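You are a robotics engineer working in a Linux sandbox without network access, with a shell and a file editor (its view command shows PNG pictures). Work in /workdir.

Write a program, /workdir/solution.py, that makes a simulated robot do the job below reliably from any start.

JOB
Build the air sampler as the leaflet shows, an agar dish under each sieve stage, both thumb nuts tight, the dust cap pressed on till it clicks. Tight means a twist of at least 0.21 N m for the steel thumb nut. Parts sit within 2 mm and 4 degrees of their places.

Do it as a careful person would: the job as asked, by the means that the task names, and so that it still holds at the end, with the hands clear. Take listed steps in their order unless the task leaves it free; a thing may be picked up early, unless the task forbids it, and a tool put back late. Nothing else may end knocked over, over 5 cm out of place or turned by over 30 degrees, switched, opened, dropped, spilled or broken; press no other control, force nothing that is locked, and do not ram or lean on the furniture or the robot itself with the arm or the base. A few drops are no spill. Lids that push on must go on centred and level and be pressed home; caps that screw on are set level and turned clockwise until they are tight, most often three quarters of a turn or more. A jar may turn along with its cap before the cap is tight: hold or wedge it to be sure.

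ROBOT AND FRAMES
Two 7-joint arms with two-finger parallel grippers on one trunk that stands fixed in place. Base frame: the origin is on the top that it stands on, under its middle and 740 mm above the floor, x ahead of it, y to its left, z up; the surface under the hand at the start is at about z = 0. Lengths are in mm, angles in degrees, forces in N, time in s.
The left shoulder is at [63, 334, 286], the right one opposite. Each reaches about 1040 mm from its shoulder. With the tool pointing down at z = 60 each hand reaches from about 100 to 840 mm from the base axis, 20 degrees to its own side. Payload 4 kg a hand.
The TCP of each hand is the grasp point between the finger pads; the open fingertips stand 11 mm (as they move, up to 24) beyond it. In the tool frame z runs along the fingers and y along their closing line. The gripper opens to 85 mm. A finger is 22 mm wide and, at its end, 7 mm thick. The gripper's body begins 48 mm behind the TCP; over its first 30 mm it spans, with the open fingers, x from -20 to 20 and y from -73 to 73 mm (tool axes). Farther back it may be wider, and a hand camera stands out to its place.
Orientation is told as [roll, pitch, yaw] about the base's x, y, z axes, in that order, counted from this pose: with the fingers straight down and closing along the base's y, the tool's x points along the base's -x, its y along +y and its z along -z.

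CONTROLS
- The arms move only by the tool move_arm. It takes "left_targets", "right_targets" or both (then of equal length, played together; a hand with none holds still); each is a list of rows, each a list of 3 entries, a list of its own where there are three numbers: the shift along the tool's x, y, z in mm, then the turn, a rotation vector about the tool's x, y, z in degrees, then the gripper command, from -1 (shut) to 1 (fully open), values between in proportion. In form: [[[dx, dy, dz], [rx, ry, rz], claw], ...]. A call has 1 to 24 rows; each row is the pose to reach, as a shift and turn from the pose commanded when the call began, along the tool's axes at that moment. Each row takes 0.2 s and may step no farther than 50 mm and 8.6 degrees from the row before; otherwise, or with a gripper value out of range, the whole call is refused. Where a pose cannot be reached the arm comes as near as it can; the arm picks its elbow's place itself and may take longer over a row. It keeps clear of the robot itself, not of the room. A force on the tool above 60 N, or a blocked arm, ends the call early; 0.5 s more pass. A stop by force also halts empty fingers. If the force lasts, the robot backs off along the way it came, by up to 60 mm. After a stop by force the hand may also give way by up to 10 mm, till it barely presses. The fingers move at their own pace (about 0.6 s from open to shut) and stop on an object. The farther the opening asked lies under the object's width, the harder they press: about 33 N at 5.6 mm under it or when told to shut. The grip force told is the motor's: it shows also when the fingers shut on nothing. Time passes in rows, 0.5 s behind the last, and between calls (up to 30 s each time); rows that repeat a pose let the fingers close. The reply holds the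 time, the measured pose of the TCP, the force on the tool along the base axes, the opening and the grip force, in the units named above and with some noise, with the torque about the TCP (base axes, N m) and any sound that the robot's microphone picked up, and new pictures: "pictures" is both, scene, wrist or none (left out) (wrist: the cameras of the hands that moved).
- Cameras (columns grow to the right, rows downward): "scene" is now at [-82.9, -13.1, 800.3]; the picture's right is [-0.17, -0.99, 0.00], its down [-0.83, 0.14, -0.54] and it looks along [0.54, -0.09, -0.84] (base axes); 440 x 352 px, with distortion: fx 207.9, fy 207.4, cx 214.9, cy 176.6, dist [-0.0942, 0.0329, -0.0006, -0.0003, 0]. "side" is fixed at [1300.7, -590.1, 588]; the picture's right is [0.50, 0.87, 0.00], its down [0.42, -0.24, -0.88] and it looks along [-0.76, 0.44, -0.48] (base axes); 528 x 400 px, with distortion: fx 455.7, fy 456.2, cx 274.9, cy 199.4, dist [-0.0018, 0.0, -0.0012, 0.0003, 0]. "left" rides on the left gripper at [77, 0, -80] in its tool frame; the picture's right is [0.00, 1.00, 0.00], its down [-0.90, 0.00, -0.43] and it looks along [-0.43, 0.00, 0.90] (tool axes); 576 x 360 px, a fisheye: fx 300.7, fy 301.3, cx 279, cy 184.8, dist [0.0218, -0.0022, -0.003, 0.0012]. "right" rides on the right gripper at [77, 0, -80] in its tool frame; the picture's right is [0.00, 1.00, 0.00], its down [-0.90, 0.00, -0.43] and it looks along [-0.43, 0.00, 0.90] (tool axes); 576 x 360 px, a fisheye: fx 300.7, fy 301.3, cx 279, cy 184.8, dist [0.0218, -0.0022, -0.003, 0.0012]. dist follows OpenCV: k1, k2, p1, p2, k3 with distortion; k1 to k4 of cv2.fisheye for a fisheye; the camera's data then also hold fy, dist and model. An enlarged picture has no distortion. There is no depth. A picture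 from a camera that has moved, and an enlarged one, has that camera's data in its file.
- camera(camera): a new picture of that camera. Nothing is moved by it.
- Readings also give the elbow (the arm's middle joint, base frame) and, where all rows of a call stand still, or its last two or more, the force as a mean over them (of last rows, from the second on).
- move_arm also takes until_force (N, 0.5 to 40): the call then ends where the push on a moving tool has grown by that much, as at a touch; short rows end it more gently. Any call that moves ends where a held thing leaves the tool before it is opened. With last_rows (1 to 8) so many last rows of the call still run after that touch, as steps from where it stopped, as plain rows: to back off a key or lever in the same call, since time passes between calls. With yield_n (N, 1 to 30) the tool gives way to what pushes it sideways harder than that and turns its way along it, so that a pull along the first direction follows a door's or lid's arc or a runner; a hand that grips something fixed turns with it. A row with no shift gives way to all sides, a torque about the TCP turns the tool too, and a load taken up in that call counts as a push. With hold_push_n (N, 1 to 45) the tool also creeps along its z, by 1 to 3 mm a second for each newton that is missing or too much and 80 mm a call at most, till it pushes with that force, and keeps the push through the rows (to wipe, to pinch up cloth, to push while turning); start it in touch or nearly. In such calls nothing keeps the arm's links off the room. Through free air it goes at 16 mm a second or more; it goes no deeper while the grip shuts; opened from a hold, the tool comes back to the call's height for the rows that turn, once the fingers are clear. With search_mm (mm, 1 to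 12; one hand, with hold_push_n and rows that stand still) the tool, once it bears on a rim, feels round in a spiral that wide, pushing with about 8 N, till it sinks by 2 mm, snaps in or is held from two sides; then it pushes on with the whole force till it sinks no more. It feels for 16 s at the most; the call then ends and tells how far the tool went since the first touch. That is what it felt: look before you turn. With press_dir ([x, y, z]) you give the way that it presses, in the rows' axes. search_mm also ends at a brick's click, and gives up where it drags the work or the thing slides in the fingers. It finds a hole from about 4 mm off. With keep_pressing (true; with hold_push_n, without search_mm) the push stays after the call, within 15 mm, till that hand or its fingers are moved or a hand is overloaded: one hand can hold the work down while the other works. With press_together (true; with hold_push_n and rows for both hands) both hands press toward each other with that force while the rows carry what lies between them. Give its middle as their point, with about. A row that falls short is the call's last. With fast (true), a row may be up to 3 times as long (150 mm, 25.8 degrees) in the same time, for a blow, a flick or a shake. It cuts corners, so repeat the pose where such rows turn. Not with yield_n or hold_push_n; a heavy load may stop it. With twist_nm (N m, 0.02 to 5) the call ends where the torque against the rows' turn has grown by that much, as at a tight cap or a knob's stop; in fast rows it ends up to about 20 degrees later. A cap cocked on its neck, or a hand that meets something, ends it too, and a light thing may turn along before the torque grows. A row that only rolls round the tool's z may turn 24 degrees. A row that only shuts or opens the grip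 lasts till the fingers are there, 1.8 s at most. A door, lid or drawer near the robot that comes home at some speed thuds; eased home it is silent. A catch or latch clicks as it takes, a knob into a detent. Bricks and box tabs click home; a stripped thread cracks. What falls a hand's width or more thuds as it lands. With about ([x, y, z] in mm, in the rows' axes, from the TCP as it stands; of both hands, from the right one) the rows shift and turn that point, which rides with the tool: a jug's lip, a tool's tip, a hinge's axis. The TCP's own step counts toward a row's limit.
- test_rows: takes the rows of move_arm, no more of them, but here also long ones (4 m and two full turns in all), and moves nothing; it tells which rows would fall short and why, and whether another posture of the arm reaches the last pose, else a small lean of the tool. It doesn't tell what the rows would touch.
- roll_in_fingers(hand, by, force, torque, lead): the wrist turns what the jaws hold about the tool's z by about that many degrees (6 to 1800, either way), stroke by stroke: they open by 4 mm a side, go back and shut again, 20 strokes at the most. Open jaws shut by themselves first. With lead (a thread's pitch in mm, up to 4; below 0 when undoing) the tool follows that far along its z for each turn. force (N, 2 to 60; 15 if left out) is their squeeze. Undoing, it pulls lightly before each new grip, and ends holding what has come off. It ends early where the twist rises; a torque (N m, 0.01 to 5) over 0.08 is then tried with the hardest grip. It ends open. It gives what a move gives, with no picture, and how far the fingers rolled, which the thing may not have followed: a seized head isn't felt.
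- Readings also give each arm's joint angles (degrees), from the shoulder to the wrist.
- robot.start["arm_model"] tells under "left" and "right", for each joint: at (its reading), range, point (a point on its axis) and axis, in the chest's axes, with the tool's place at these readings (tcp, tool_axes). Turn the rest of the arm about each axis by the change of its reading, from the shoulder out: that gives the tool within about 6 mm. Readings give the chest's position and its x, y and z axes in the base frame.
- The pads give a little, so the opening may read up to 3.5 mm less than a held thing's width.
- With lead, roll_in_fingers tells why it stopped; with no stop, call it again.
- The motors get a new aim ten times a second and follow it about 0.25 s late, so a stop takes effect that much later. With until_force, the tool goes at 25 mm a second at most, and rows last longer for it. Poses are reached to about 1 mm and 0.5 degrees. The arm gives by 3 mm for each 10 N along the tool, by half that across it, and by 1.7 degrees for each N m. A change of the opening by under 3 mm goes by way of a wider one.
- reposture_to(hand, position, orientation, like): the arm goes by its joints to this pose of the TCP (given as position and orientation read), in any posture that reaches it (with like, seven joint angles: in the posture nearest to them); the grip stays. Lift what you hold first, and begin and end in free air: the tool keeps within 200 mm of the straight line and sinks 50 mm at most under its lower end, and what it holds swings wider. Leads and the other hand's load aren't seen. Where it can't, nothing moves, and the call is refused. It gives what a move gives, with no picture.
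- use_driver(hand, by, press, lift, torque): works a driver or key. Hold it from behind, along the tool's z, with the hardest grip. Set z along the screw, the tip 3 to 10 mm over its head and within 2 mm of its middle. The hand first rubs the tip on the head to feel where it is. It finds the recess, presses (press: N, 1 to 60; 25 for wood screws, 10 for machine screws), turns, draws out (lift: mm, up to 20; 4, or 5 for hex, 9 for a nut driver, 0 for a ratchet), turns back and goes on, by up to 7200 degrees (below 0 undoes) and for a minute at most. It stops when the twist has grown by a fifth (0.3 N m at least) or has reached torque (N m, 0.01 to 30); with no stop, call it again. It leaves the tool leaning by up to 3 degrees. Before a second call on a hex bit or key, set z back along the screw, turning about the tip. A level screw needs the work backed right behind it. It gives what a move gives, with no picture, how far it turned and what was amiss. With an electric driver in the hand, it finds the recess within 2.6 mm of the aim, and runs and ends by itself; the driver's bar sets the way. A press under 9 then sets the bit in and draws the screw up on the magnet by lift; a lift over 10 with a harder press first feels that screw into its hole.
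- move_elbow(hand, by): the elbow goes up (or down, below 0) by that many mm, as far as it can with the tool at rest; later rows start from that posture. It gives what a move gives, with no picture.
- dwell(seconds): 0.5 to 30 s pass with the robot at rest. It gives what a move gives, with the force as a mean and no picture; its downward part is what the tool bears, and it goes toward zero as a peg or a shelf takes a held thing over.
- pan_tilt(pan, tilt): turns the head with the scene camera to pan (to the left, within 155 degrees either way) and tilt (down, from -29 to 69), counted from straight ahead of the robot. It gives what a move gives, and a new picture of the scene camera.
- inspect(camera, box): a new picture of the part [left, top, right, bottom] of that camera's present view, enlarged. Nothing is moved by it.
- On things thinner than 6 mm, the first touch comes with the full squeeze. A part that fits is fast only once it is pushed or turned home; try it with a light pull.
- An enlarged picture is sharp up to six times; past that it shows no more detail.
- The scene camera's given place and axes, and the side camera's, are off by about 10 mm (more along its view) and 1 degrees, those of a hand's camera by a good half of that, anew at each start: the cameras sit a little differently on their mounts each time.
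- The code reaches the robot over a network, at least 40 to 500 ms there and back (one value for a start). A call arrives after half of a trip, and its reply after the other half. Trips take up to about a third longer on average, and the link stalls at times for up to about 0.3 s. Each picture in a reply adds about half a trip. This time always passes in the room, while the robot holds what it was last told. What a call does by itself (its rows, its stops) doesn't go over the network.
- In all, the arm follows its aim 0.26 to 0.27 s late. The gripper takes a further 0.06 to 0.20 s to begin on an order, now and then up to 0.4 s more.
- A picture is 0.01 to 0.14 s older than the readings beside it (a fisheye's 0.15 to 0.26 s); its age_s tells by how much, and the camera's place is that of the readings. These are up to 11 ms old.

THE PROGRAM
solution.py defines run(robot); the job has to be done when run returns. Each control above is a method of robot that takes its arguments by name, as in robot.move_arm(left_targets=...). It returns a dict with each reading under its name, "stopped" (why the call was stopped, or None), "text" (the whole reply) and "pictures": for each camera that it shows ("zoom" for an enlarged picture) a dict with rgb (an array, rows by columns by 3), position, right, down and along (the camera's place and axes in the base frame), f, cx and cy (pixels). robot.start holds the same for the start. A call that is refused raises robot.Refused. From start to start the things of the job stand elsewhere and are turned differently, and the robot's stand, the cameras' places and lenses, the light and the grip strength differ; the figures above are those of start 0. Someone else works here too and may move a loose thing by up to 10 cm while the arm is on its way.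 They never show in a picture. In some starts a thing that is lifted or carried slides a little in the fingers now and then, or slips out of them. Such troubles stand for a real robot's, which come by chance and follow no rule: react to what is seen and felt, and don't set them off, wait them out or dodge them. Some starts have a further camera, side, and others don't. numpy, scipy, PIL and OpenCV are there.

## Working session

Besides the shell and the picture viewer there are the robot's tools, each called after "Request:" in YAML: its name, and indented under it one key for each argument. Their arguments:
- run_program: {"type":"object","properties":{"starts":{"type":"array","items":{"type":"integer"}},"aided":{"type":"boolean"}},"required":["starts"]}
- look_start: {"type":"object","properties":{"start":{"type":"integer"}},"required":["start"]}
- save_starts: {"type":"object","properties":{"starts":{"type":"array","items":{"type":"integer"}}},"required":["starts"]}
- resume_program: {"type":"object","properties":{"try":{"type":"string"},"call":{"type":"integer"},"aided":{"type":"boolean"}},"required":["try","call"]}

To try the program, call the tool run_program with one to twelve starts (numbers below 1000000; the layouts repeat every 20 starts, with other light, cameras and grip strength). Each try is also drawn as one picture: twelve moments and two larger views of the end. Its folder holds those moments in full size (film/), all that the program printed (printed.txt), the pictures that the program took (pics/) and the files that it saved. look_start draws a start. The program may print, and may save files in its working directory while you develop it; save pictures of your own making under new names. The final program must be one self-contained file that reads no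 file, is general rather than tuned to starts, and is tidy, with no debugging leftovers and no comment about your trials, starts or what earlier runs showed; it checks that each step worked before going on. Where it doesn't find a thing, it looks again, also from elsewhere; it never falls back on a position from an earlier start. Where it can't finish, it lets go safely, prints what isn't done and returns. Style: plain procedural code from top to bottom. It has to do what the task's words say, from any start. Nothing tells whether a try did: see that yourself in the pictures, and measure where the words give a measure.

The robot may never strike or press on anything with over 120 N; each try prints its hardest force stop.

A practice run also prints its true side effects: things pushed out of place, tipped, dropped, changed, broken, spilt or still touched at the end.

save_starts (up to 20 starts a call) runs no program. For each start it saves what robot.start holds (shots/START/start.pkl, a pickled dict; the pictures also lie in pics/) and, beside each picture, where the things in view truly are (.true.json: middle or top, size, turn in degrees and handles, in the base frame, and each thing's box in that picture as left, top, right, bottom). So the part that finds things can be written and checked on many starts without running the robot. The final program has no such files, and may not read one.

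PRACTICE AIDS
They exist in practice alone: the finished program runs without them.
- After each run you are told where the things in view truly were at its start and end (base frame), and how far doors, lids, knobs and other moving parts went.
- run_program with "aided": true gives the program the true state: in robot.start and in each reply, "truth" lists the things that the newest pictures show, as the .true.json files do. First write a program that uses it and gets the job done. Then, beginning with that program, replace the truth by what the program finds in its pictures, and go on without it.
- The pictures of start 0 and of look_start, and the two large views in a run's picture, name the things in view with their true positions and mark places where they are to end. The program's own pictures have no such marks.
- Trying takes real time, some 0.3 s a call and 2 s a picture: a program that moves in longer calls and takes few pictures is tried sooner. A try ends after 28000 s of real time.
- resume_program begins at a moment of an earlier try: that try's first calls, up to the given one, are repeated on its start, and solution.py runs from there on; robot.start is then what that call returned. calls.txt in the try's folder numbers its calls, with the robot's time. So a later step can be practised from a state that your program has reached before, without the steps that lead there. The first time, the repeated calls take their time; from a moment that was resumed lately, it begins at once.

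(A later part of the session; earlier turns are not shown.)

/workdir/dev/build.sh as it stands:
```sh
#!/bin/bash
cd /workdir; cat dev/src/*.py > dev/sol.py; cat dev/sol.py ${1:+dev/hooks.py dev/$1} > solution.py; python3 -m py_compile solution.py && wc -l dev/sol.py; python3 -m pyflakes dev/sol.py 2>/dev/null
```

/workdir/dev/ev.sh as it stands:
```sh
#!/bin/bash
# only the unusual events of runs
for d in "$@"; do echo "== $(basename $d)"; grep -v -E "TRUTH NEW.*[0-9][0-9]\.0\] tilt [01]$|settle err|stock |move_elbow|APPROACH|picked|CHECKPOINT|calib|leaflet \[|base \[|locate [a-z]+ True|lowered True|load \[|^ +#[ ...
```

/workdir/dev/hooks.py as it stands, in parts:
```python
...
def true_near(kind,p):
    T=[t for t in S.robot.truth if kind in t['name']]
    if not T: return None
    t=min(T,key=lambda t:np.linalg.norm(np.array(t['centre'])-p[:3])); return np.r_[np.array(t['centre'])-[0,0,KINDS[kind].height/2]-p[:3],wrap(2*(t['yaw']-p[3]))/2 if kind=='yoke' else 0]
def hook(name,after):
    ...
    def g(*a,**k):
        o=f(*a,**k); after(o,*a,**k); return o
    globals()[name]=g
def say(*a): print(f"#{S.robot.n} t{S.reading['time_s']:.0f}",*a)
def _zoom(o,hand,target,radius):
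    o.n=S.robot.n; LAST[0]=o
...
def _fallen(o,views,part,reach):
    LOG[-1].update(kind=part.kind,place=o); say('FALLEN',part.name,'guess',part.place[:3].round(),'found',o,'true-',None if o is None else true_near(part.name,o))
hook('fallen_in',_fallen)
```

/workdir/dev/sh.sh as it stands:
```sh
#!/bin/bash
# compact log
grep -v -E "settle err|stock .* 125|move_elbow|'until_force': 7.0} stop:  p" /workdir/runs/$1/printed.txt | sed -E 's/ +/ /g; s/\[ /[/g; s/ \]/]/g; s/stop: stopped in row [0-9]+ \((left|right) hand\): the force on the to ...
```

Request:
run_program:
  starts: [37,39,41,42,43,46,47,48,50,53,55,58]
  aided: true

```text
start 37: the program ran to its end; ended at 365 s after 129 calls; force stops 0; side effects: none; picture: runs/018_start37/film.png
truly, at the start (base frame, mm): agar dish middle [963.0, -321.0, 7.0], turned -38.0 degrees; blue sieve stage middle [204.0, -294.0, 13.0], turned 142.0 degrees; agar dish middle [846.0, -127.0, 7.0], turned 89.0 degrees; green sieve stage middle [434.0, -77.0, 13.0], turned 55.0 degrees; agar dish middle [787.0, -246.0, 7.0], turned 131.0 degrees; yellow sieve stage middle [463.0, -295.0, 13.0], turned -29.0 degrees; agar dish middle [758.0, -315.0, 7.0], turned 55.0 degrees; orange sieve stage middle [402.0, -171.0, 13.0], turned 40.0 degrees; agar dish middle [651.0, -312.0, 7.0], turned -132.0 degrees; red sieve stage middle [268.0, -176.0, 13.0], turned -171.0 degrees; inlet cone middle [562.0, -338.0, 28.0], turned -7.0 degrees; black yoke middle [698.0, -34.0, 5.0], turned -92.0 degrees; steel thumb nut middle [661.0, -153.0, 8.0], turned -105.0 degrees; steel thumb nut middle [756.0, -124.0, 8.0], turned -179.0 degrees; white dust cap middle [639.0, -380.0, 8.0], turned -44.0 degrees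; sampler leaflet middle [422.0, 109.0, 133.0], turned 8.0 degrees
truly, at the end (base frame, mm): agar dish middle [963.0, -321.0, 7.0], turned -38.0 degrees; blue sieve stage middle [550.0, -185.0, 43.0], turned 164.0 degrees; agar dish middle [846.0, -127.0, 7.0], turned 89.0 degrees; green sieve stage middle [387.0, -27.0, 13.0], turned 46.0 degrees; agar dish middle [551.0, -186.0, 58.0], turned -110.0 degrees; yellow sieve stage middle [463.0, -295.0, 13.0], turned -29.0 degrees; agar dish middle [758.0, -315.0, 7.0], turned 55.0 degrees; orange sieve stage middle [402.0, -171.0, 13.0], turned 40.0 degrees; agar dish middle [550.0, -184.0, 37.0], turned -132.0 degrees; red sieve stage middle [268.0, -176.0, 13.0], turned -171.0 degrees; inlet cone middle [562.0, -338.0, 28.0], turned -7.0 degrees; black yoke middle [698.0, -34.0, 5.0], turned -92.0 degrees; steel thumb nut middle [661.0, -153.0, 8.0], turned -105.0 degrees; steel thumb nut middle [756.0, -124.0, 8.0], turned -179.0 degrees; white dust cap middle [639.0, -380.0, 8.0], turned -44.0 degrees; sampler leaflet middle [422.0, 109.0, 133.0], turned 8.0 degrees
                                                                      ~~~~~~~~~^^^^^^^^^^^^^
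  File "solution.py", line 1722, in true_near
    t=min(T,key=lambda t:np.linalg.norm(np.array(t['centre'])-p[:3])); return np.r_[np.array(t['centre'])-[0,0,KINDS[kind].height/2]-p[:3],wrap(2*(t['yaw']-p[3]))/2 if kind=='yoke' else 0]
                                                                                                               ~~~~~^^^^^^
KeyError: 'green'
#129 t365 END
cpu 120 rss 411

start 39: the program ran to its end; ended at 1498 s after 428 calls; force stops 0; side effects: none; picture: runs/018_start39/film.png
truly, at the start (base frame, mm): agar dish middle [734.0, -51.0, 7.0], turned -42.0 degrees; blue sieve stage middle [183.0, -209.0, 13.0], turned 81.0 degrees; agar dish middle [739.0, -357.0, 7.0], turned 148.0 degrees; green sieve stage middle [95.0, -233.0, 13.0], turned 111.0 degrees; agar dish middle [548.0, -300.0, 7.0], turned 129.0 degrees; yellow sieve stage middle [247.0, 22.0, 13.0], turned 18.0 degrees; agar dish middle [758.0, -279.0, 7.0], turned 159.0 degrees; orange sieve stage middle [216.0, -379.0, 13.0], turned 80.0 degrees; agar dish middle [416.0, -357.0, 7.0], turned 107.0 degrees; red sieve stage middle [285.0, -139.0, 13.0], turned -149.0 degrees; inlet cone middle [532.0, -53.0, 28.0], turned -38.0 degrees; black yoke middle [646.0, -180.0, 5.0], turned 25.0 degrees; steel thumb nut middle [656.0, -283.0, 8.0], turned 68.0 degrees; steel thumb nut middle [812.0, -64.0, 8.0], turned -128.0 degrees; white dust cap middle [859.0, -267.0, 8.0], turned 59.0 degrees; sampler leaflet middle [524.0, 185.0, 133.0], turned -8.0 degrees
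truly, at the end (base frame, mm): agar dish middle [450.0, -184.0, 79.0], turned -21.0 degrees; blue sieve stage middle [450.0, -185.0, 43.0], turned 83.0 degrees; agar dish middle [450.0, -184.0, 121.0], turned -172.0 degrees; green sieve stage middle [451.0, -184.0, 64.0], turned 97.0 degrees; agar dish middle [449.0, -185.0, 37.0], turned 169.0 degrees; yellow sieve stage middle [450.0, -184.0, 85.0], turned -1.0 degrees; agar dish middle [451.0, -184.0, 100.0], turned 180.0 degrees; orange sieve stage middle [450.0, -184.0, 106.0], turned 138.0 degrees; agar dish middle [451.0, -185.0, 58.0], turned 147.0 degrees; red sieve stage middle [450.0, -185.0, 127.0], turned -149.0 degrees; inlet cone middle [450.0, -185.0, 163.0], turned -29.0 degrees; black yoke middle [451.0, -185.0, 171.0], turned 0.0 degrees; steel thumb nut middle [515.0, -185.0, 183.0], turned 160.0 degrees; steel thumb nut middle [385.0, -185.0, 183.0], turned -45.0 degrees; white dust cap middle [450.0, -185.0, 187.0], turned 100.0 degrees; sampler leaflet middle [524.0, 185.0, 133.0], turned -8.0 degrees
le err [-0.06  0.46  0.01 -0.01  0.  ]
   #424 t1489.2 move_arm {'until_force': 17.0} stop: stopped in row 21 (right hand): the force on the tool changed by as much as p [449.9, -185.3, 206.0] F [-0.3, 0.2, 1.5] T [0.02, 0.0, 0.01] w 23.8 {'heard': 'snap'}
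#424 t1489 pressed True True off [ 0.51 -0.01 -0.29]
#427 t1492 locate cap True [ 450.32 -184.12  179.     40.1 ] sup 0.65 true- [-0.32 -0.88  0.    0.  ]
#427 t1492 CHECKPOINT cap
#427 t1492 CHECKPOINT RECOVER
#428 t1498 END
cpu 196 rss 384

start 41: the program ran to its end; ended at 1998 s after 517 calls; force stops 0; side effects: none; picture: runs/018_start41/film.png
truly, at the start (base frame, mm): agar dish middle [363.0, 75.0, 7.0], turned -43.0 degrees; blue sieve stage middle [320.0, -4.0, 13.0], turned -147.0 degrees; agar dish middle [267.0, 181.0, 7.0], turned 97.0 degrees; green sieve stage middle [56.0, 211.0, 13.0], turned 31.0 degrees; agar dish middle [225.0, 380.0, 7.0], turned 91.0 degrees; yellow sieve stage middle [237.0, -330.0, 13.0], turned -53.0 degrees; agar dish middle [208.0, 479.0, 7.0], turned 54.0 degrees; orange sieve stage middle [343.0, -232.0, 13.0], turned -94.0 degrees; agar dish middle [365.0, 401.0, 7.0], turned 85.0 degrees; red sieve stage middle [157.0, -238.0, 13.0], turned -29.0 degrees; inlet cone middle [299.0, 373.0, 28.0], turned -180.0 degrees; black yoke middle [127.0, -89.0, 5.0], turned 152.0 degrees; steel thumb nut middle [106.0, 96.0, 8.0], turned 73.0 degrees; steel thumb nut middle [284.0, 79.0, 8.0], turned -21.0 degrees; white dust cap middle [139.0, 206.0, 8.0], turned -135.0 degrees
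truly, at the end (base frame, mm): agar dish middle [185.0, 50.0, 79.0], turned -10.0 degrees; blue sieve stage middle [185.0, 50.0, 43.0], turned -147.0 degrees; agar dish middle [185.0, 50.0, 37.0], turned 77.0 degrees; green sieve stage middle [185.0, 50.0, 64.0], turned 65.0 degrees; agar dish middle [185.0, 50.0, 58.0], turned -6.0 degrees; yellow sieve stage middle [185.0, 50.0, 85.0], turned -35.0 degrees; agar dish middle [185.0, 50.0, 121.0], turned -47.0 degrees; orange sieve stage middle [185.0, 49.0, 106.0], turned -64.0 degrees; agar dish middle [185.0, 50.0, 100.0], turned -102.0 degrees; red sieve stage middle [185.0, 50.0, 127.0], turned -79.0 degrees; inlet cone middle [185.0, 50.0, 163.0], turned 159.0 degrees; black yoke middle [185.0, 50.0, 171.0], turned -90.0 degrees; steel thumb nut middle [185.0, 115.0, 183.0], turned 41.0 degrees; steel thumb nut middle [185.0, -15.0, 183.0], turned 109.0 degrees; white dust cap middle [139.0, 206.0, 8.0], turned -135.0 degrees
COVER
the right hand fell short of its goal
#513 t1992 CHECKPOINT RECOVER
the right hand fell short of its goal
Not done: tighten nut 1, fit the cap, press the cap till it clicks
#514 t1993 CHECKPOINT RECOVER
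the right hand fell short of its goal
#515 t1995 CHECKPOINT RECOVER
#515 t1995 CHECKPOINT RECOVER
the right hand fell short of its goal
#516 t1996 CHECKPOINT RECOVER
#516 t1996 CHECKPOINT RECOVER
the right hand fell short of its goal
Not done: park the hands
#517 t1998 END
cpu 314 rss 407

start 42: the program ran to its end; ended at 568 s after 208 calls; force stops 0; side effects: none; picture: runs/018_start42/film.png
truly, at the start (base frame, mm): agar dish middle [578.0, -356.0, 7.0], turned -169.0 degrees; blue sieve stage middle [297.0, -212.0, 13.0], turned -157.0 degrees; agar dish middle [991.0, -328.0, 7.0], turned 67.0 degrees; green sieve stage middle [450.0, -315.0, 13.0], turned 81.0 degrees; agar dish middle [524.0, -275.0, 7.0], turned 162.0 degrees; yellow sieve stage middle [176.0, -348.0, 13.0], turned 31.0 degrees; agar dish middle [663.0, -90.0, 7.0], turned -171.0 degrees; orange sieve stage middle [175.0, -112.0, 13.0], turned -167.0 degrees; agar dish middle [845.0, -359.0, 7.0], turned 159.0 degrees; red sieve stage middle [521.0, -108.0, 13.0], turned -118.0 degrees; inlet cone middle [696.0, -193.0, 28.0], turned -114.0 degrees; black yoke middle [866.0, 6.0, 5.0], turned -177.0 degrees; steel thumb nut middle [790.0, -255.0, 8.0], turned -59.0 degrees; steel thumb nut middle [648.0, -354.0, 8.0], turned 134.0 degrees; white dust cap middle [699.0, -358.0, 8.0], turned 24.0 degrees; sampler leaflet middle [521.0, 155.0, 133.0], turned -14.0 degrees
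truly, at the end (base frame, mm): agar dish middle [550.0, -185.0, 79.0], turned -128.0 degrees; blue sieve stage middle [550.0, -185.0, 43.0], turned -147.0 degrees; agar dish middle [991.0, -328.0, 7.0], turned 67.0 degrees; green sieve stage middle [550.0, -185.0, 64.0], turned 121.0 degrees; agar dish middle [551.0, -185.0, 37.0], turned -58.0 degrees; yellow sieve stage middle [550.0, -185.0, 85.0], turned 78.0 degrees; agar dish middle [550.0, -184.0, 58.0], turned -161.0 degrees; orange sieve stage middle [342.0, -28.0, 13.0], turned 84.0 degrees; agar dish middle [549.0, -185.0, 100.0], turned -160.0 degrees; red sieve stage middle [521.0, -108.0, 13.0], turned -118.0 degrees; inlet cone middle [696.0, -193.0, 28.0], turned -114.0 degrees; black yoke middle [866.0, 6.0, 5.0], turned -177.0 degrees; steel thumb nut middle [790.0, -255.0, 8.0], turned -59.0 degrees; steel thumb nut middle [648.0, -354.0, 8.0], turned 134.0 degrees; white dust cap middle [699.0, -358.0, 8.0], turned 24.0 degrees; sampler leaflet middle [521.0, 155.0, 133.0], turned -14.0 degrees
                                                                     ~~~~~~~~~^^^^^^^^^^^^^
  File "solution.py", line 1722, in true_near
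    t=min(T,key=lambda t:np.linalg.norm(np.array(t['centre'])-p[:3])); return np.r_[np.array(t['centre'])-[0,0,KINDS[kind].height/2]-p[:3],wrap(2*(t['yaw']-p[3]))/2 if kind=='yoke' else 0]
                                                                                                               ~~~~~^^^^^^
KeyError: 'orange'
#208 t568 END
cpu 141 rss 362

start 43: the program ran to its end; ended at 228 s after 78 calls; force stops 0; side effects: none; picture: runs/018_start43/film.png
truly, at the start (base frame, mm): agar dish middle [824.0, -187.0, 7.0], turned 24.0 degrees; blue sieve stage middle [200.0, -340.0, 13.0], turned 53.0 degrees; agar dish middle [677.0, -181.0, 7.0], turned 120.0 degrees; green sieve stage middle [162.0, -215.0, 13.0], turned 43.0 degrees; agar dish middle [744.0, -277.0, 7.0], turned -95.0 degrees; yellow sieve stage middle [307.0, -148.0, 13.0], turned -115.0 degrees; agar dish middle [493.0, -372.0, 7.0], turned 116.0 degrees; orange sieve stage middle [581.0, -336.0, 13.0], turned 141.0 degrees; agar dish middle [899.0, -217.0, 7.0], turned -63.0 degrees; red sieve stage middle [260.0, -19.0, 13.0], turned -57.0 degrees; inlet cone middle [418.0, -29.0, 28.0], turned -98.0 degrees; black yoke middle [885.0, -324.0, 5.0], turned -177.0 degrees; steel thumb nut middle [690.0, -323.0, 8.0], turned -36.0 degrees; steel thumb nut middle [438.0, -117.0, 8.0], turned 171.0 degrees; white dust cap middle [660.0, -56.0, 8.0], turned 77.0 degrees; sampler leaflet middle [471.0, 168.0, 133.0], turned 11.0 degrees
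truly, at the end (base frame, mm): agar dish middle [824.0, -187.0, 7.0], turned 24.0 degrees; blue sieve stage middle [422.0, -337.0, 13.0], turned -12.0 degrees; agar dish middle [677.0, -181.0, 7.0], turned 120.0 degrees; green sieve stage middle [162.0, -215.0, 13.0], turned 43.0 degrees; agar dish middle [744.0, -277.0, 7.0], turned -95.0 degrees; yellow sieve stage middle [307.0, -148.0, 13.0], turned -115.0 degrees; agar dish middle [450.0, -185.0, 37.0], turned 165.0 degrees; orange sieve stage middle [581.0, -336.0, 13.0], turned 141.0 degrees; agar dish middle [899.0, -217.0, 7.0], turned -63.0 degrees; red sieve stage middle [260.0, -19.0, 13.0], turned -57.0 degrees; inlet cone middle [418.0, -29.0, 28.0], turned -98.0 degrees; black yoke middle [885.0, -324.0, 5.0], turned -177.0 degrees; steel thumb nut middle [690.0, -323.0, 8.0], turned -36.0 degrees; steel thumb nut middle [438.0, -117.0, 8.0], turned 171.0 degrees; white dust cap middle [660.0, -56.0, 8.0], turned 77.0 degrees; sampler leaflet middle [471.0, 168.0, 133.0], turned 11.0 degrees
                                                                         ~~~~~~~~~^^^^^^^^^^^^^
  File "solution.py", line 1722, in true_near
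    t=min(T,key=lambda t:np.linalg.norm(np.array(t['centre'])-p[:3])); return np.r_[np.array(t['centre'])-[0,0,KINDS[kind].height/2]-p[:3],wrap(2*(t['yaw']-p[3]))/2 if kind=='yoke' else 0]
                                                                                                               ~~~~~^^^^^^
KeyError: 'blue'
#78 t228 END
cpu 81 rss 362

start 46: the program ran to its end; ended at 459 s after 189 calls; force stops 0; side effects: none; picture: runs/018_start46/film.png
truly, at the start (base frame, mm): agar dish middle [836.0, -241.0, 7.0], turned 124.0 degrees; blue sieve stage middle [418.0, -281.0, 13.0], turned -85.0 degrees; agar dish middle [651.0, -235.0, 7.0], turned -101.0 degrees; green sieve stage middle [419.0, -41.0, 13.0], turned 110.0 degrees; agar dish middle [495.0, -340.0, 7.0], turned 108.0 degrees; yellow sieve stage middle [143.0, -173.0, 13.0], turned -75.0 degrees; agar dish middle [414.0, -380.0, 7.0], turned 1.0 degrees; orange sieve stage middle [300.0, -360.0, 13.0], turned -80.0 degrees; agar dish middle [812.0, -83.0, 7.0], turned -108.0 degrees; red sieve stage middle [302.0, -164.0, 13.0], turned -71.0 degrees; inlet cone middle [594.0, -25.0, 28.0], turned -112.0 degrees; black yoke middle [722.0, -4.0, 5.0], turned -116.0 degrees; steel thumb nut middle [714.0, -364.0, 8.0], turned -131.0 degrees; steel thumb nut middle [554.0, -274.0, 8.0], turned -57.0 degrees; white dust cap middle [556.0, -106.0, 8.0], turned -99.0 degrees; sampler leaflet middle [422.0, 207.0, 133.0], turned -15.0 degrees
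truly, at the end (base frame, mm): agar dish middle [836.0, -241.0, 7.0], turned 124.0 degrees; blue sieve stage middle [450.0, -185.0, 43.0], turned 56.0 degrees; agar dish middle [451.0, -185.0, 79.0], turned -60.0 degrees; green sieve stage middle [450.0, -185.0, 64.0], turned 110.0 degrees; agar dish middle [451.0, -185.0, 37.0], turned 148.0 degrees; yellow sieve stage middle [450.0, -185.0, 85.0], turned -99.0 degrees; agar dish middle [450.0, -185.0, 58.0], turned 52.0 degrees; orange sieve stage middle [335.0, -371.0, 13.0], turned -55.0 degrees; agar dish middle [450.0, -184.0, 100.0], turned -89.0 degrees; red sieve stage middle [302.0, -164.0, 13.0], turned -71.0 degrees; inlet cone middle [594.0, -25.0, 28.0], turned -112.0 degrees; black yoke middle [722.0, -4.0, 5.0], turned -116.0 degrees; steel thumb nut middle [714.0, -364.0, 8.0], turned -131.0 degrees; steel thumb nut middle [554.0, -274.0, 8.0], turned -57.0 degrees; white dust cap middle [556.0, -106.0, 8.0], turned -99.0 degrees; sampler leaflet middle [422.0, 207.0, 133.0], turned -15.0 degrees
                                                                     ~~~~~~~~~^^^^^^^^^^^^^
  File "solution.py", line 1722, in true_near
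    t=min(T,key=lambda t:np.linalg.norm(np.array(t['centre'])-p[:3])); return np.r_[np.array(t['centre'])-[0,0,KINDS[kind].height/2]-p[:3],wrap(2*(t['yaw']-p[3]))/2 if kind=='yoke' else 0]
                                                                                                               ~~~~~^^^^^^
KeyError: 'orange'
#189 t459 END
cpu 122 rss 362

start 47: the program ran to its end; ended at 2179 s after 545 calls; force stops 0; side effects: none; picture: runs/018_start47/film.png
truly, at the start (base frame, mm): agar dish middle [383.0, -64.0, 7.0], turned 138.0 degrees; blue sieve stage middle [247.0, -342.0, 13.0], turned -104.0 degrees; agar dish middle [316.0, -39.0, 7.0], turned -110.0 degrees; green sieve stage middle [355.0, -294.0, 13.0], turned -34.0 degrees; agar dish middle [267.0, 249.0, 7.0], turned 67.0 degrees; yellow sieve stage middle [258.0, -114.0, 13.0], turned 105.0 degrees; agar dish middle [260.0, 142.0, 7.0], turned 151.0 degrees; orange sieve stage middle [84.0, -136.0, 13.0], turned -3.0 degrees; agar dish middle [144.0, 518.0, 7.0], turned -166.0 degrees; red sieve stage middle [158.0, -232.0, 13.0], turned -5.0 degrees; inlet cone middle [365.0, 414.0, 28.0], turned -163.0 degrees; black yoke middle [59.0, 151.0, 5.0], turned -142.0 degrees; steel thumb nut middle [280.0, 438.0, 8.0], turned 153.0 degrees; steel thumb nut middle [172.0, 266.0, 8.0], turned 128.0 degrees; white dust cap middle [367.0, 149.0, 8.0], turned -128.0 degrees
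truly, at the end (base frame, mm): agar dish middle [185.0, 50.0, 100.0], turned 149.0 degrees; blue sieve stage middle [184.0, 50.0, 43.0], turned -67.0 degrees; agar dish middle [185.0, 50.0, 58.0], turned -80.0 degrees; green sieve stage middle [185.0, 50.0, 64.0], turned 6.0 degrees; agar dish middle [185.0, 50.0, 79.0], turned 47.0 degrees; yellow sieve stage middle [184.0, 50.0, 85.0], turned 105.0 degrees; agar dish middle [186.0, 50.0, 37.0], turned -180.0 degrees; orange sieve stage middle [185.0, 51.0, 106.0], turned 17.0 degrees; agar dish middle [185.0, 51.0, 121.0], turned -54.0 degrees; red sieve stage middle [185.0, 50.0, 127.0], turned -56.0 degrees; inlet cone middle [185.0, 49.0, 163.0], turned 124.0 degrees; black yoke middle [185.0, 49.0, 171.0], turned -90.0 degrees; steel thumb nut middle [185.0, -15.0, 183.0], turned -131.0 degrees; steel thumb nut middle [185.0, 115.0, 183.0], turned -97.0 degrees; white dust cap middle [185.0, 49.0, 187.0], turned -132.0 degrees
 -0.15 -0.89  0.04 -0.2 ]
   #540 t2168.5 move_arm {'until_force': 17.0} stop: stopped in row 21 (right hand): the force on the tool changed by as much as p [185.5, 51.2, 203.6] F [-1.6, -1.0, 0.7] T [0.01, -0.01, -0.01] w 22.9 {'heard': 'snap', 'stops so far': 1}
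#540 t2168 pressed True True off [ 0.34  0.96 -1.59]
#543 t2172 locate cap True [184.91  48.93 179.    49.9 ] sup 0.71 true- [0.09 0.07 0.   0.  ]
#543 t2172 CHECKPOINT cap
#543 t2172 CHECKPOINT RECOVER
#545 t2179 END
cpu 324 rss 408

start 48: the program ran to its end; ended at 431 s after 165 calls; force stops 0; side effects: none; picture: runs/018_start48/film.png
truly, at the start (base frame, mm): agar dish middle [625.0, -85.0, 7.0], turned -72.0 degrees; blue sieve stage middle [231.0, -371.0, 13.0], turned -178.0 degrees; agar dish middle [422.0, -378.0, 7.0], turned 177.0 degrees; green sieve stage middle [299.0, -170.0, 13.0], turned 180.0 degrees; agar dish middle [598.0, -230.0, 7.0], turned -149.0 degrees; yellow sieve stage middle [229.0, -256.0, 13.0], turned 147.0 degrees; agar dish middle [437.0, -288.0, 7.0], turned -169.0 degrees; orange sieve stage middle [352.0, -365.0, 13.0], turned -172.0 degrees; agar dish middle [788.0, -341.0, 7.0], turned -23.0 degrees; red sieve stage middle [203.0, -106.0, 13.0], turned 53.0 degrees; inlet cone middle [571.0, -315.0, 28.0], turned 12.0 degrees; black yoke middle [434.0, -39.0, 5.0], turned -147.0 degrees; steel thumb nut middle [776.0, -277.0, 8.0], turned 74.0 degrees; steel thumb nut middle [889.0, -110.0, 8.0], turned -27.0 degrees; white dust cap middle [687.0, -4.0, 8.0], turned 85.0 degrees; sampler leaflet middle [444.0, 200.0, 133.0], turned -8.0 degrees
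truly, at the end (base frame, mm): agar dish middle [625.0, -85.0, 7.0], turned -72.0 degrees; blue sieve stage middle [450.0, -185.0, 43.0], turned 76.0 degrees; agar dish middle [450.0, -185.0, 79.0], turned -132.0 degrees; green sieve stage middle [450.0, -185.0, 64.0], turned 40.0 degrees; agar dish middle [450.0, -185.0, 58.0], turned -138.0 degrees; yellow sieve stage middle [301.0, 25.0, 13.0], turned -169.0 degrees; agar dish middle [450.0, -186.0, 37.0], turned 161.0 degrees; orange sieve stage middle [352.0, -365.0, 13.0], turned -172.0 degrees; agar dish middle [788.0, -341.0, 7.0], turned -23.0 degrees; red sieve stage middle [203.0, -106.0, 13.0], turned 53.0 degrees; inlet cone middle [571.0, -315.0, 28.0], turned 12.0 degrees; black yoke middle [434.0, -39.0, 5.0], turned -147.0 degrees; steel thumb nut middle [776.0, -277.0, 8.0], turned 74.0 degrees; steel thumb nut middle [889.0, -110.0, 8.0], turned -27.0 degrees; white dust cap middle [687.0, -4.0, 8.0], turned 85.0 degrees; sampler leaflet middle [444.0, 200.0, 133.0], turned -8.0 degrees
                                                                     ~~~~~~~~~^^^^^^^^^^^^^
  File "solution.py", line 1722, in true_near
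    t=min(T,key=lambda t:np.linalg.norm(np.array(t['centre'])-p[:3])); return np.r_[np.array(t['centre'])-[0,0,KINDS[kind].height/2]-p[:3],wrap(2*(t['yaw']-p[3]))/2 if kind=='yoke' else 0]
                                                                                                               ~~~~~^^^^^^
KeyError: 'yellow'
#165 t431 END
cpu 118 rss 361

start 50: the program ran to its end; ended at 1377 s after 403 calls; force stops 0; side effects: none; picture: runs/018_start50/film.png
truly, at the start (base frame, mm): agar dish middle [850.0, -303.0, 7.0], turned 121.0 degrees; blue sieve stage middle [244.0, -364.0, 13.0], turned -166.0 degrees; agar dish middle [470.0, -81.0, 7.0], turned 160.0 degrees; green sieve stage middle [435.0, 20.0, 13.0], turned 122.0 degrees; agar dish middle [594.0, -276.0, 7.0], turned -8.0 degrees; yellow sieve stage middle [125.0, -210.0, 13.0], turned 92.0 degrees; agar dish middle [841.0, -85.0, 7.0], turned -34.0 degrees; orange sieve stage middle [287.0, -259.0, 13.0], turned -104.0 degrees; agar dish middle [705.0, -288.0, 7.0], turned 113.0 degrees; red sieve stage middle [466.0, -335.0, 13.0], turned 83.0 degrees; inlet cone middle [335.0, -365.0, 28.0], turned 97.0 degrees; black yoke middle [700.0, -55.0, 5.0], turned -61.0 degrees; steel thumb nut middle [679.0, -371.0, 8.0], turned -41.0 degrees; steel thumb nut middle [537.0, 42.0, 8.0], turned 30.0 degrees; white dust cap middle [572.0, -144.0, 8.0], turned -124.0 degrees; sampler leaflet middle [465.0, 201.0, 133.0], turned 3.0 degrees
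truly, at the end (base frame, mm): agar dish middle [451.0, -185.0, 121.0], turned 161.0 degrees; blue sieve stage middle [450.0, -185.0, 43.0], turned 25.0 degrees; agar dish middle [450.0, -185.0, 37.0], turned 140.0 degrees; green sieve stage middle [450.0, -185.0, 64.0], turned 113.0 degrees; agar dish middle [451.0, -185.0, 58.0], turned 22.0 degrees; yellow sieve stage middle [450.0, -186.0, 85.0], turned 74.0 degrees; agar dish middle [450.0, -185.0, 100.0], turned -15.0 degrees; orange sieve stage middle [450.0, -185.0, 106.0], turned 37.0 degrees; agar dish middle [450.0, -186.0, 79.0], turned 154.0 degrees; red sieve stage middle [450.0, -185.0, 127.0], turned 124.0 degrees; inlet cone middle [450.0, -185.0, 163.0], turned 147.0 degrees; black yoke middle [451.0, -185.0, 171.0], turned 0.0 degrees; steel thumb nut middle [385.0, -185.0, 183.0], turned 57.0 degrees; steel thumb nut middle [515.0, -185.0, 183.0], turned -176.0 degrees; white dust cap middle [450.0, -185.0, 187.0], turned -83.0 degrees; sampler leaflet middle [465.0, 201.0, 133.0], turned 3.0 degrees
tle err [-0.13  0.35 -0.3   0.24  0.  ]
   #399 t1368.5 move_arm {'until_force': 17.0} stop: stopped in row 21 (right hand): the force on the tool changed by as much as p [449.7, -185.7, 206.1] F [-0.5, 0.2, 0.6] T [0.03, -0.03, 0.03] w 23.7 {'heard': 'snap'}
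#399 t1368 pressed True True off [0.31 0.27 0.21]
#402 t1372 locate cap True [ 449.83 -184.38  179.     40.5 ] sup 0.68 true- [ 0.17 -0.62  0.    0.  ]
#402 t1372 CHECKPOINT cap
#402 t1372 CHECKPOINT RECOVER
#403 t1377 END
cpu 205 rss 362

start 53: the program ran to its end; ended at 874 s after 232 calls; force stops 0; side effects: none; picture: runs/018_start53/film.png
truly, at the start (base frame, mm): agar dish middle [133.0, -5.0, 7.0], turned -137.0 degrees; blue sieve stage middle [319.0, -345.0, 13.0], turned -151.0 degrees; agar dish middle [305.0, -180.0, 7.0], turned -125.0 degrees; green sieve stage middle [101.0, -209.0, 13.0], turned -143.0 degrees; agar dish middle [183.0, 260.0, 7.0], turned 158.0 degrees; yellow sieve stage middle [143.0, -567.0, 13.0], turned -42.0 degrees; agar dish middle [168.0, 343.0, 7.0], turned 118.0 degrees; orange sieve stage middle [164.0, -353.0, 13.0], turned 145.0 degrees; agar dish middle [173.0, 68.0, 7.0], turned 153.0 degrees; red sieve stage middle [243.0, -467.0, 13.0], turned 147.0 degrees; inlet cone middle [390.0, -148.0, 28.0], turned -104.0 degrees; black yoke middle [40.0, 162.0, 5.0], turned 69.0 degrees; steel thumb nut middle [339.0, -76.0, 8.0], turned -154.0 degrees; steel thumb nut middle [274.0, -73.0, 8.0], turned -43.0 degrees; white dust cap middle [320.0, 80.0, 8.0], turned -62.0 degrees
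truly, at the end (base frame, mm): agar dish middle [185.0, -151.0, 58.0], turned -46.0 degrees; blue sieve stage middle [185.0, -150.0, 43.0], turned -165.0 degrees; agar dish middle [185.0, -150.0, 37.0], turned -155.0 degrees; green sieve stage middle [101.0, -209.0, 13.0], turned -143.0 degrees; agar dish middle [183.0, 260.0, 7.0], turned 158.0 degrees; yellow sieve stage middle [143.0, -567.0, 13.0], turned -42.0 degrees; agar dish middle [168.0, 343.0, 7.0], turned 118.0 degrees; orange sieve stage middle [164.0, -353.0, 13.0], turned 145.0 degrees; agar dish middle [173.0, 68.0, 7.0], turned 153.0 degrees; red sieve stage middle [243.0, -467.0, 13.0], turned 147.0 degrees; inlet cone middle [390.0, -148.0, 28.0], turned -104.0 degrees; black yoke middle [40.0, 162.0, 5.0], turned 69.0 degrees; steel thumb nut middle [339.0, -76.0, 8.0], turned -154.0 degrees; steel thumb nut middle [274.0, -73.0, 8.0], turned -43.0 degrees; white dust cap middle [320.0, 80.0, 8.0], turned -62.0 degrees
nnot be reached
#230 t837 CHECKPOINT RECOVER
the green cannot be reached
#230 t837 CHECKPOINT RECOVER
the green cannot be reached
#230 t837 CHECKPOINT RECOVER
the green cannot be reached
Not done: fit the green, fit the dish, fit the yellow, fit the dish, fit the orange, fit the dish, fit the red, fit the cone, fit the yoke, fit the nut, fit the nut, tighten nut 1, tighten nut 2, tighten nut 1, fit the cap, press the cap till it clicks
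#230 t837 CHECKPOINT RECOVER
#232 t874 END
cpu 384 rss 421

start 55: the program ran to its end; ended at 1301 s after 390 calls; force stops 0; side effects: none; picture: runs/018_start55/film.png
truly, at the start (base frame, mm): agar dish middle [290.0, -350.0, 7.0], turned -149.0 degrees; blue sieve stage middle [151.0, -170.0, 13.0], turned -164.0 degrees; agar dish middle [324.0, -187.0, 7.0], turned 41.0 degrees; green sieve stage middle [396.0, 4.0, 13.0], turned 62.0 degrees; agar dish middle [587.0, -362.0, 7.0], turned -125.0 degrees; yellow sieve stage middle [33.0, -165.0, 13.0], turned -19.0 degrees; agar dish middle [365.0, -89.0, 7.0], turned 156.0 degrees; orange sieve stage middle [123.0, -64.0, 13.0], turned 123.0 degrees; agar dish middle [630.0, -211.0, 7.0], turned 39.0 degrees; red sieve stage middle [194.0, -346.0, 13.0], turned -54.0 degrees; inlet cone middle [532.0, -64.0, 28.0], turned 123.0 degrees; black yoke middle [667.0, -106.0, 5.0], turned 154.0 degrees; steel thumb nut middle [764.0, -364.0, 8.0], turned 22.0 degrees; steel thumb nut middle [867.0, -337.0, 8.0], turned -119.0 degrees; white dust cap middle [404.0, -323.0, 8.0], turned -18.0 degrees; sampler leaflet middle [473.0, 201.0, 133.0], turned 14.0 degrees
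truly, at the end (base frame, mm): agar dish middle [450.0, -185.0, 121.0], turned 132.0 degrees; blue sieve stage middle [450.0, -185.0, 43.0], turned -161.0 degrees; agar dish middle [449.0, -185.0, 37.0], turned -99.0 degrees; green sieve stage middle [450.0, -184.0, 64.0], turned 42.0 degrees; agar dish middle [450.0, -184.0, 100.0], turned -85.0 degrees; yellow sieve stage middle [450.0, -184.0, 85.0], turned -42.0 degrees; agar dish middle [450.0, -185.0, 58.0], turned 116.0 degrees; orange sieve stage middle [450.0, -185.0, 106.0], turned 64.0 degrees; agar dish middle [450.0, -184.0, 79.0], turned 69.0 degrees; red sieve stage middle [450.0, -185.0, 127.0], turned -3.0 degrees; inlet cone middle [450.0, -185.0, 163.0], turned 134.0 degrees; black yoke middle [450.0, -184.0, 171.0], turned 180.0 degrees; steel thumb nut middle [515.0, -185.0, 183.0], turned 118.0 degrees; steel thumb nut middle [385.0, -185.0, 183.0], turned -14.0 degrees; white dust cap middle [404.0, -323.0, 8.0], turned -18.0 degrees; sampler leaflet middle [473.0, 201.0, 133.0], turned 14.0 degrees
COVER
the right hand fell short of its goal
#386 t1296 CHECKPOINT RECOVER
the right hand fell short of its goal
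Not done: tighten nut 1, fit the cap, press the cap till it clicks
#387 t1297 CHECKPOINT RECOVER
the right hand fell short of its goal
#388 t1298 CHECKPOINT RECOVER
#388 t1298 CHECKPOINT RECOVER
the right hand fell short of its goal
#389 t1300 CHECKPOINT RECOVER
#389 t1300 CHECKPOINT RECOVER
the right hand fell short of its goal
Not done: park the hands
#390 t1300 END
cpu 208 rss 364

start 58: the program ran to its end; ended at 947 s after 334 calls; force stops 0; side effects: as nut1 is still touched; picture: runs/018_start58/film.png
truly, at the start (base frame, mm): agar dish middle [392.0, -40.0, 7.0], turned 143.0 degrees; blue sieve stage middle [362.0, -338.0, 13.0], turned -25.0 degrees; agar dish middle [358.0, 360.0, 7.0], turned -73.0 degrees; green sieve stage middle [78.0, -151.0, 13.0], turned 51.0 degrees; agar dish middle [308.0, 211.0, 7.0], turned 169.0 degrees; yellow sieve stage middle [233.0, -279.0, 13.0], turned -112.0 degrees; agar dish middle [323.0, 72.0, 7.0], turned -31.0 degrees; orange sieve stage middle [242.0, 87.0, 13.0], turned 158.0 degrees; agar dish middle [170.0, 390.0, 7.0], turned 112.0 degrees; red sieve stage middle [353.0, -234.0, 13.0], turned 20.0 degrees; inlet cone middle [271.0, -93.0, 28.0], turned 58.0 degrees; black yoke middle [126.0, 135.0, 5.0], turned 114.0 degrees; steel thumb nut middle [119.0, -4.0, 8.0], turned 1.0 degrees; steel thumb nut middle [5.0, 192.0, 8.0], turned 50.0 degrees; white dust cap middle [365.0, 160.0, 8.0], turned -115.0 degrees
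truly, at the end (base frame, mm): agar dish middle [185.0, -50.0, 58.0], turned 143.0 degrees; blue sieve stage middle [185.0, -50.0, 43.0], turned -9.0 degrees; agar dish middle [185.0, -50.0, 100.0], turned -132.0 degrees; green sieve stage middle [184.0, -50.0, 64.0], turned 151.0 degrees; agar dish middle [185.0, -50.0, 79.0], turned 149.0 degrees; yellow sieve stage middle [185.0, -50.0, 85.0], turned -92.0 degrees; agar dish middle [185.0, -51.0, 37.0], turned -51.0 degrees; orange sieve stage middle [185.0, -50.0, 106.0], turned 57.0 degrees; agar dish middle [185.0, -51.0, 121.0], turned -176.0 degrees; red sieve stage middle [185.0, -50.0, 127.0], turned 30.0 degrees; inlet cone middle [185.0, -50.0, 163.0], turned 58.0 degrees; black yoke middle [185.0, -51.0, 171.0], turned 90.0 degrees; steel thumb nut middle [119.0, -4.0, 8.0], turned 1.0 degrees; steel thumb nut middle [6.0, 193.0, 38.0], turned 50.0 degrees; white dust cap middle [365.0, 160.0, 8.0], turned -115.0 degrees; sealed agar carton middle [-275.0, 380.0, 35.0], turned 81.0 degrees

#334 t946 CHECKPOINT RECOVER
there is no free spot on the bench
#334 t946 CHECKPOINT RECOVER
there is no free spot on the bench
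Not done: fit the nut, fit the nut, tighten nut 1, tighten nut 2, tighten nut 1, fit the cap, press the cap till it clicks
#334 t946 CHECKPOINT RECOVER
there is no free spot on the bench
#334 t946 CHECKPOINT RECOVER
there is no free spot on the bench
#334 t946 CHECKPOINT RECOVER
there is no free spot on the bench
Not done: park the hands
#334 t946 END
cpu 345 rss 406
```

```bash
cd /workdir; python3 - <<'E'
s=open('dev/hooks.py').read()
s=s.replace("""        o=f(*a,**k); after(o,*a,**k); return o""","""        o=f(*a,**k)
        try: after(o,*a,**k)
        except Exception as e: print('HOOK FAILED',name,repr(e))
        return o""")
s=s.replace("true_near(part.name,o))","true_near(part.kind,o))")
open('dev/hooks.py','w').write(s)
E
N=30 dev/ev.sh runs/018_start{41,55,53,58}; for r in 41 55; do dev/sh.sh 018_start$r 260 | grep -A9 -m1 -E "roll_in" | cut -c1-260;  dev/sh.sh 018_start$r 330 | grep -B6 -m1 "fell short"; done
```

```text
== 018_start41
 #118 t385.7 move_arm {} stop: stopped in row 11 (right hand): the held thing left the tool; the commanded p [225.8, 46.8, 150.6] F [-0.7, 0.1, 0.5] T [-0.01, -0.04, -0.0
the dish has slipped out of the fingers
 #119 TRUTH NEW agar dish [340.0, 70.0, 7.0] tilt 0
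#124 t397 FALLEN dish guess [308. 61. 120.] found [340.76 69.4 -0.09 0. 0.33 -0.19] true- [-0.76 0.6 0.59 0.]
 #254 TRUTH NEW agar dish [254.0, 34.0, 7.0] tilt 0
 #254 t708.9 move_arm {} stop: stopped in row 13 (right hand): the held thing left the tool; the commanded p [184.8, 48.6, 168.1] F [0.9, -0.1, 0.6] T [0.01, 0.0, 0.0] w 
the dish has slipped out of the fingers
#260 t721 FALLEN dish guess [204. 46. 171.] found [254.42 33.31 -0.14 0. 0.08 0.76] true- [-0.42 0.69 0.64 0.]
 #318 TRUTH NEW agar dish [351.0, -11.0, 7.0] tilt 0
 #318 t864.3 move_arm {} stop: stopped in row 23 (left hand): the held thing left the tool; the commanded p [325.2, 0.6, 45.3] F [-0.5, -0.4, -0.4] T [0.0, 0.0, -0.02] w 
the dish has slipped out of the fingers
#324 t877 FALLEN dish guess [325. -0. 63.] found [352.76 -11.64 -1.44 0. 0.79 -2.43] true- [-1.76 0.64 1.94 0.]
      8 the right hand fell short of its goal
Not done: tighten nut 1, fit the cap, press the cap till it clicks
      3 the right hand fell short of its goal
Not done: park the hands
#517 t1998 END
cpu 314 rss 407 
== 018_start55
      8 the right hand fell short of its goal
Not done: tighten nut 1, fit the cap, press the cap till it clicks
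      3 the right hand fell short of its goal
Not done: park the hands
#390 t1300 END
cpu 208 rss 364 
== 018_start53
      8 the green cannot be reached
Not done: fit the green, fit the dish, fit the yellow, fit the dish, fit the orange, fit the dish, fit the red, fit the cone, fit the yoke, fit the nut, fit the nut, tigh
#232 t874 END
cpu 384 rss 421 
== 018_start58
the dish needs another grasp
      2 the nut cannot be reached
      6 there is no free spot on the bench
Not done: fit the nut, fit the nut, tighten nut 1, tighten nut 2, tighten nut 1, fit the cap, press the cap till it clicks
      3 there is no free spot on the bench
Not done: park the hands
#334 t946 END
cpu 345 rss 406 
 #478 t1301.0 roll_in_fingers {'hand': 'right', 'by': 1800, 'torque': 0.32, 'lead': 1.25} stop: p [185.1, 115.2, 206.2] F [0.1, 0.2, -0.2] T [0.01, 0.0, 0.04] w 41.9 {'fingers rolled': 910.0, 'strokes': 6}
 #479 t1373.6 roll_in_fingers {'hand': 'right', 'by': 1800, 'torque': 0.32, 'lead': 1.25} stop: p [184.9, 114.9, 203.5] F [0.4, -0.4, -0.2] T [0.04, -0.01, 0.02] w 41.9 {'fingers rolled': 900.0, 'strokes': 6}
 #480 t1422.2 roll_in_fingers {'hand': 'right', 'by': 1800, 'torque': 0.32, 'lead': 1.25} stop: the twist at the wrist rose to the torque asked for p [184.0, 116.0, 202.8] F [0.2, 0.2, -0.5] T [0.01, 0.04, -0.01] w 41.5 {'fingers rolled': 296.0, 'strokes': 6}
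 #485 t1435.9 {'uf': 3.0} STOP [185.0, 115.5, 214.9] F [-0.6, 0.0, 1.2] T [0.02, -0.01, 0.0] w 0.0 
#486 t1438 top nut [184.63 115.64 175.66] clicked False
 #490 t1505.1 roll_in_fingers {'hand': 'right', 'by': 1800, 'torque': 0.32, 'lead': 1.25} stop: p [184.8, -15.0, 207.0] F [0.2, 1.0, -0.1] T [0.0, 0.01, 0.03] w 42.0 {'fingers rolled': 880.0, 'strokes': 6}
 #491 t1577.1 roll_in_fingers {'hand': 'right', 'by': 1800, 'torque': 0.32, 'lead': 1.25} stop: p [184.6, -15.1, 205.2] F [0.4, 0.0, -0.2] T [0.03, 0.01, -0.01] w 42.0 {'fingers rolled': 900.0, 'strokes': 6}
 #492 t1621.5 roll_in_fingers {'hand': 'right', 'by': 1800, 'torque': 0.32, 'lead': 1.25} stop: the twist at the wrist rose to the torque asked for p [184.9, -15.0, 204.4] F [0.5, -0.2, -0.8] T [-0.02, -0.01, 0.0] w 42.0 {'fingers rolled': 182.0, 'strokes': 5}
 #496 t1630.9 {'uf': 3.0} STOP [183.9, -14.2, 214.9] F [-0.6, -0.7, 0.4] T [0.02, 0.02, -0.01] w 0.0 
#497 t1632 top nut [184.51 -13.8 175.66] clicked False
#497 t1632 top nut [184.51 -13.8 175.66] clicked False
 #501 t1711.0 roll_in_fingers {'hand': 'right', 'by': 1800, 'torque': 0.32, 'lead': 1.25} stop: p [187.0, 115.1, 201.9] F [0.3, -0.5, -0.4] T [-0.02, 0.01, -0.01] w 42.6 {'fingers rolled': 606.0, 'strokes': 7}
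 #502 t1770.1 roll_in_fingers {'hand': 'right', 'by': 1800, 'torque': 0.32, 'lead': 1.25} stop: p [185.0, 115.3, 201.4] F [0.3, 0.0, -0.2] T [0.02, 0.04, 0.04] w 41.9 {'fingers rolled': 369.0, 'strokes': 8}
 #503 t1842.1 roll_in_fingers {'hand': 'right', 'by': 1800, 'torque': 0.32, 'lead': 1.25} stop: p [185.4, 114.7, 199.9] F [-0.3, 0.3, 0.2] T [0.01, 0.03, 0.01] w 42.3 {'fingers rolled': 424.0, 'strokes': 9}
 #504 t1911.8 roll_in_fingers {'hand': 'right', 'by': 1800, 'torque': 0.32, 'lead': 1.25} stop: p [185.5, 114.7, 199.6] F [-0.3, -0.4, 0.3] T [0.02, -0.03, 0.02] w 41.1 {'fingers rolled': 638.0, 'strokes': 8}
 #505 t1983.0 roll_in_fingers {'hand': 'right', 'by': 1800, 'torque': 0.32, 'lead': 1.25} stop: p [186.2, 117.4, 200.1] F [0.6, 0.1, -0.2] T [0.0, -0.03, 0.0] w 41.1 {'fingers rolled': 630.0, 'strokes': 7}
the right hand fell short of its goal
 #356 t944.9 roll_in_fingers {'hand': 'right', 'by': 1800, 'torque': 0.32, 'lead': 1.25} stop: p [515.1, -185.3, 205.3] F [1.0, -0.9, 0.5] T [0.01, 0.06, 0.0] w 42.0 {'fingers rolled': 930.0, 'strokes': 6}
 #357 t1004.5 roll_in_fingers {'hand': 'right', 'by': 1800, 'torque': 0.32, 'lead': 1.25} stop: p [514.7, -185.4, 203.4] F [0.9, -0.8, -0.3] T [0.0, 0.01, 0.01] w 42.0 {'fingers rolled': 720.0, 'strokes': 5}
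 #358 t1043.9 roll_in_fingers {'hand': 'right', 'by': 1800, 'torque': 0.32, 'lead': 1.25} stop: the twist at the wrist rose to the torque asked for p [514.8, -184.9, 202.0] F [-0.1, 0.2, -0.4] T [0.02, 0.01, -0.06] w 42.5 {'fingers rolled': 321.0, 'strokes': 4
 #362 t1057.5 {'uf': 3.0} STOP [514.5, -184.6, 214.8] F [-0.2, -0.2, 0.3] T [-0.03, -0.03, -0.03] w 0.2 
#363 t1059 top nut [514.6 -184.31 175.56] clicked False
 #367 t1133.1 roll_in_fingers {'hand': 'right', 'by': 1800, 'torque': 0.32, 'lead': 1.25} stop: p [384.4, -185.1, 204.4] F [0.7, 1.0, 0.2] T [0.0, 0.04, 0.0] w 41.1 {'fingers rolled': 950.0, 'strokes': 6}
 #368 t1193.9 roll_in_fingers {'hand': 'right', 'by': 1800, 'torque': 0.32, 'lead': 1.25} stop: p [385.3, -185.5, 201.4] F [-0.2, -1.1, 0.0] T [0.01, 0.0, -0.02] w 41.1 {'fingers rolled': 720.0, 'strokes': 5}
 #369 t1233.2 roll_in_fingers {'hand': 'right', 'by': 1800, 'torque': 0.32, 'lead': 1.25} stop: the twist at the wrist rose to the torque asked for p [384.9, -185.5, 199.8] F [0.1, 0.3, 0.3] T [0.01, 0.0, 0.02] w 41.1 {'fingers rolled': 295.0, 'strokes': 4}
 #373 t1246.3 {'uf': 3.0} STOP [384.5, -183.6, 214.9] F [-1.3, 0.5, 0.8] T [0.01, -0.04, 0.01] w 0.1 
#374 t1248 top nut [384.67 -184.27 175.66] clicked False
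 #367 t1133.1 roll_in_fingers {'hand': 'right', 'by': 1800, 'torque': 0.32, 'lead': 1.25} stop: p [384.4, -185.1, 204.4] F [0.7, 1.0, 0.2] T [0.0, 0.04, 0.0] w 41.1 {'fingers rolled': 950.0, 'strokes': 6}
 #368 t1193.9 roll_in_fingers {'hand': 'right', 'by': 1800, 'torque': 0.32, 'lead': 1.25} stop: p [385.3, -185.5, 201.4] F [-0.2, -1.1, 0.0] T [0.01, 0.0, -0.02] w 41.1 {'fingers rolled': 720.0, 'strokes': 5}
 #369 t1233.2 roll_in_fingers {'hand': 'right', 'by': 1800, 'torque': 0.32, 'lead': 1.25} stop: the twist at the wrist rose to the torque asked for p [384.9, -185.5, 199.8] F [0.1, 0.3, 0.3] T [0.01, 0.0, 0.02] w 41.1 {'fingers rolled': 295.0, 'strokes': 4}
 #373 t1246.3 {'uf': 3.0} STOP [384.5, -183.6, 214.9] F [-1.3, 0.5, 0.8] T [0.01, -0.04, 0.01] w 0.1 
#374 t1248 top nut [384.67 -184.27 175.66] clicked False
 #378 t1285.8 roll_in_fingers {'hand': 'right', 'by': 1800, 'torque': 0.32, 'lead': 1.25} stop: the twist at the wrist rose to the torque asked for p [513.9, -185.4, 203.1] F [-0.5, 0.4, 0.2] T [0.01, 0.0, -0.02] w 41.3 {'fingers rolled': 178.0, 'strokes': 4}
the right hand fell short of its goal
```

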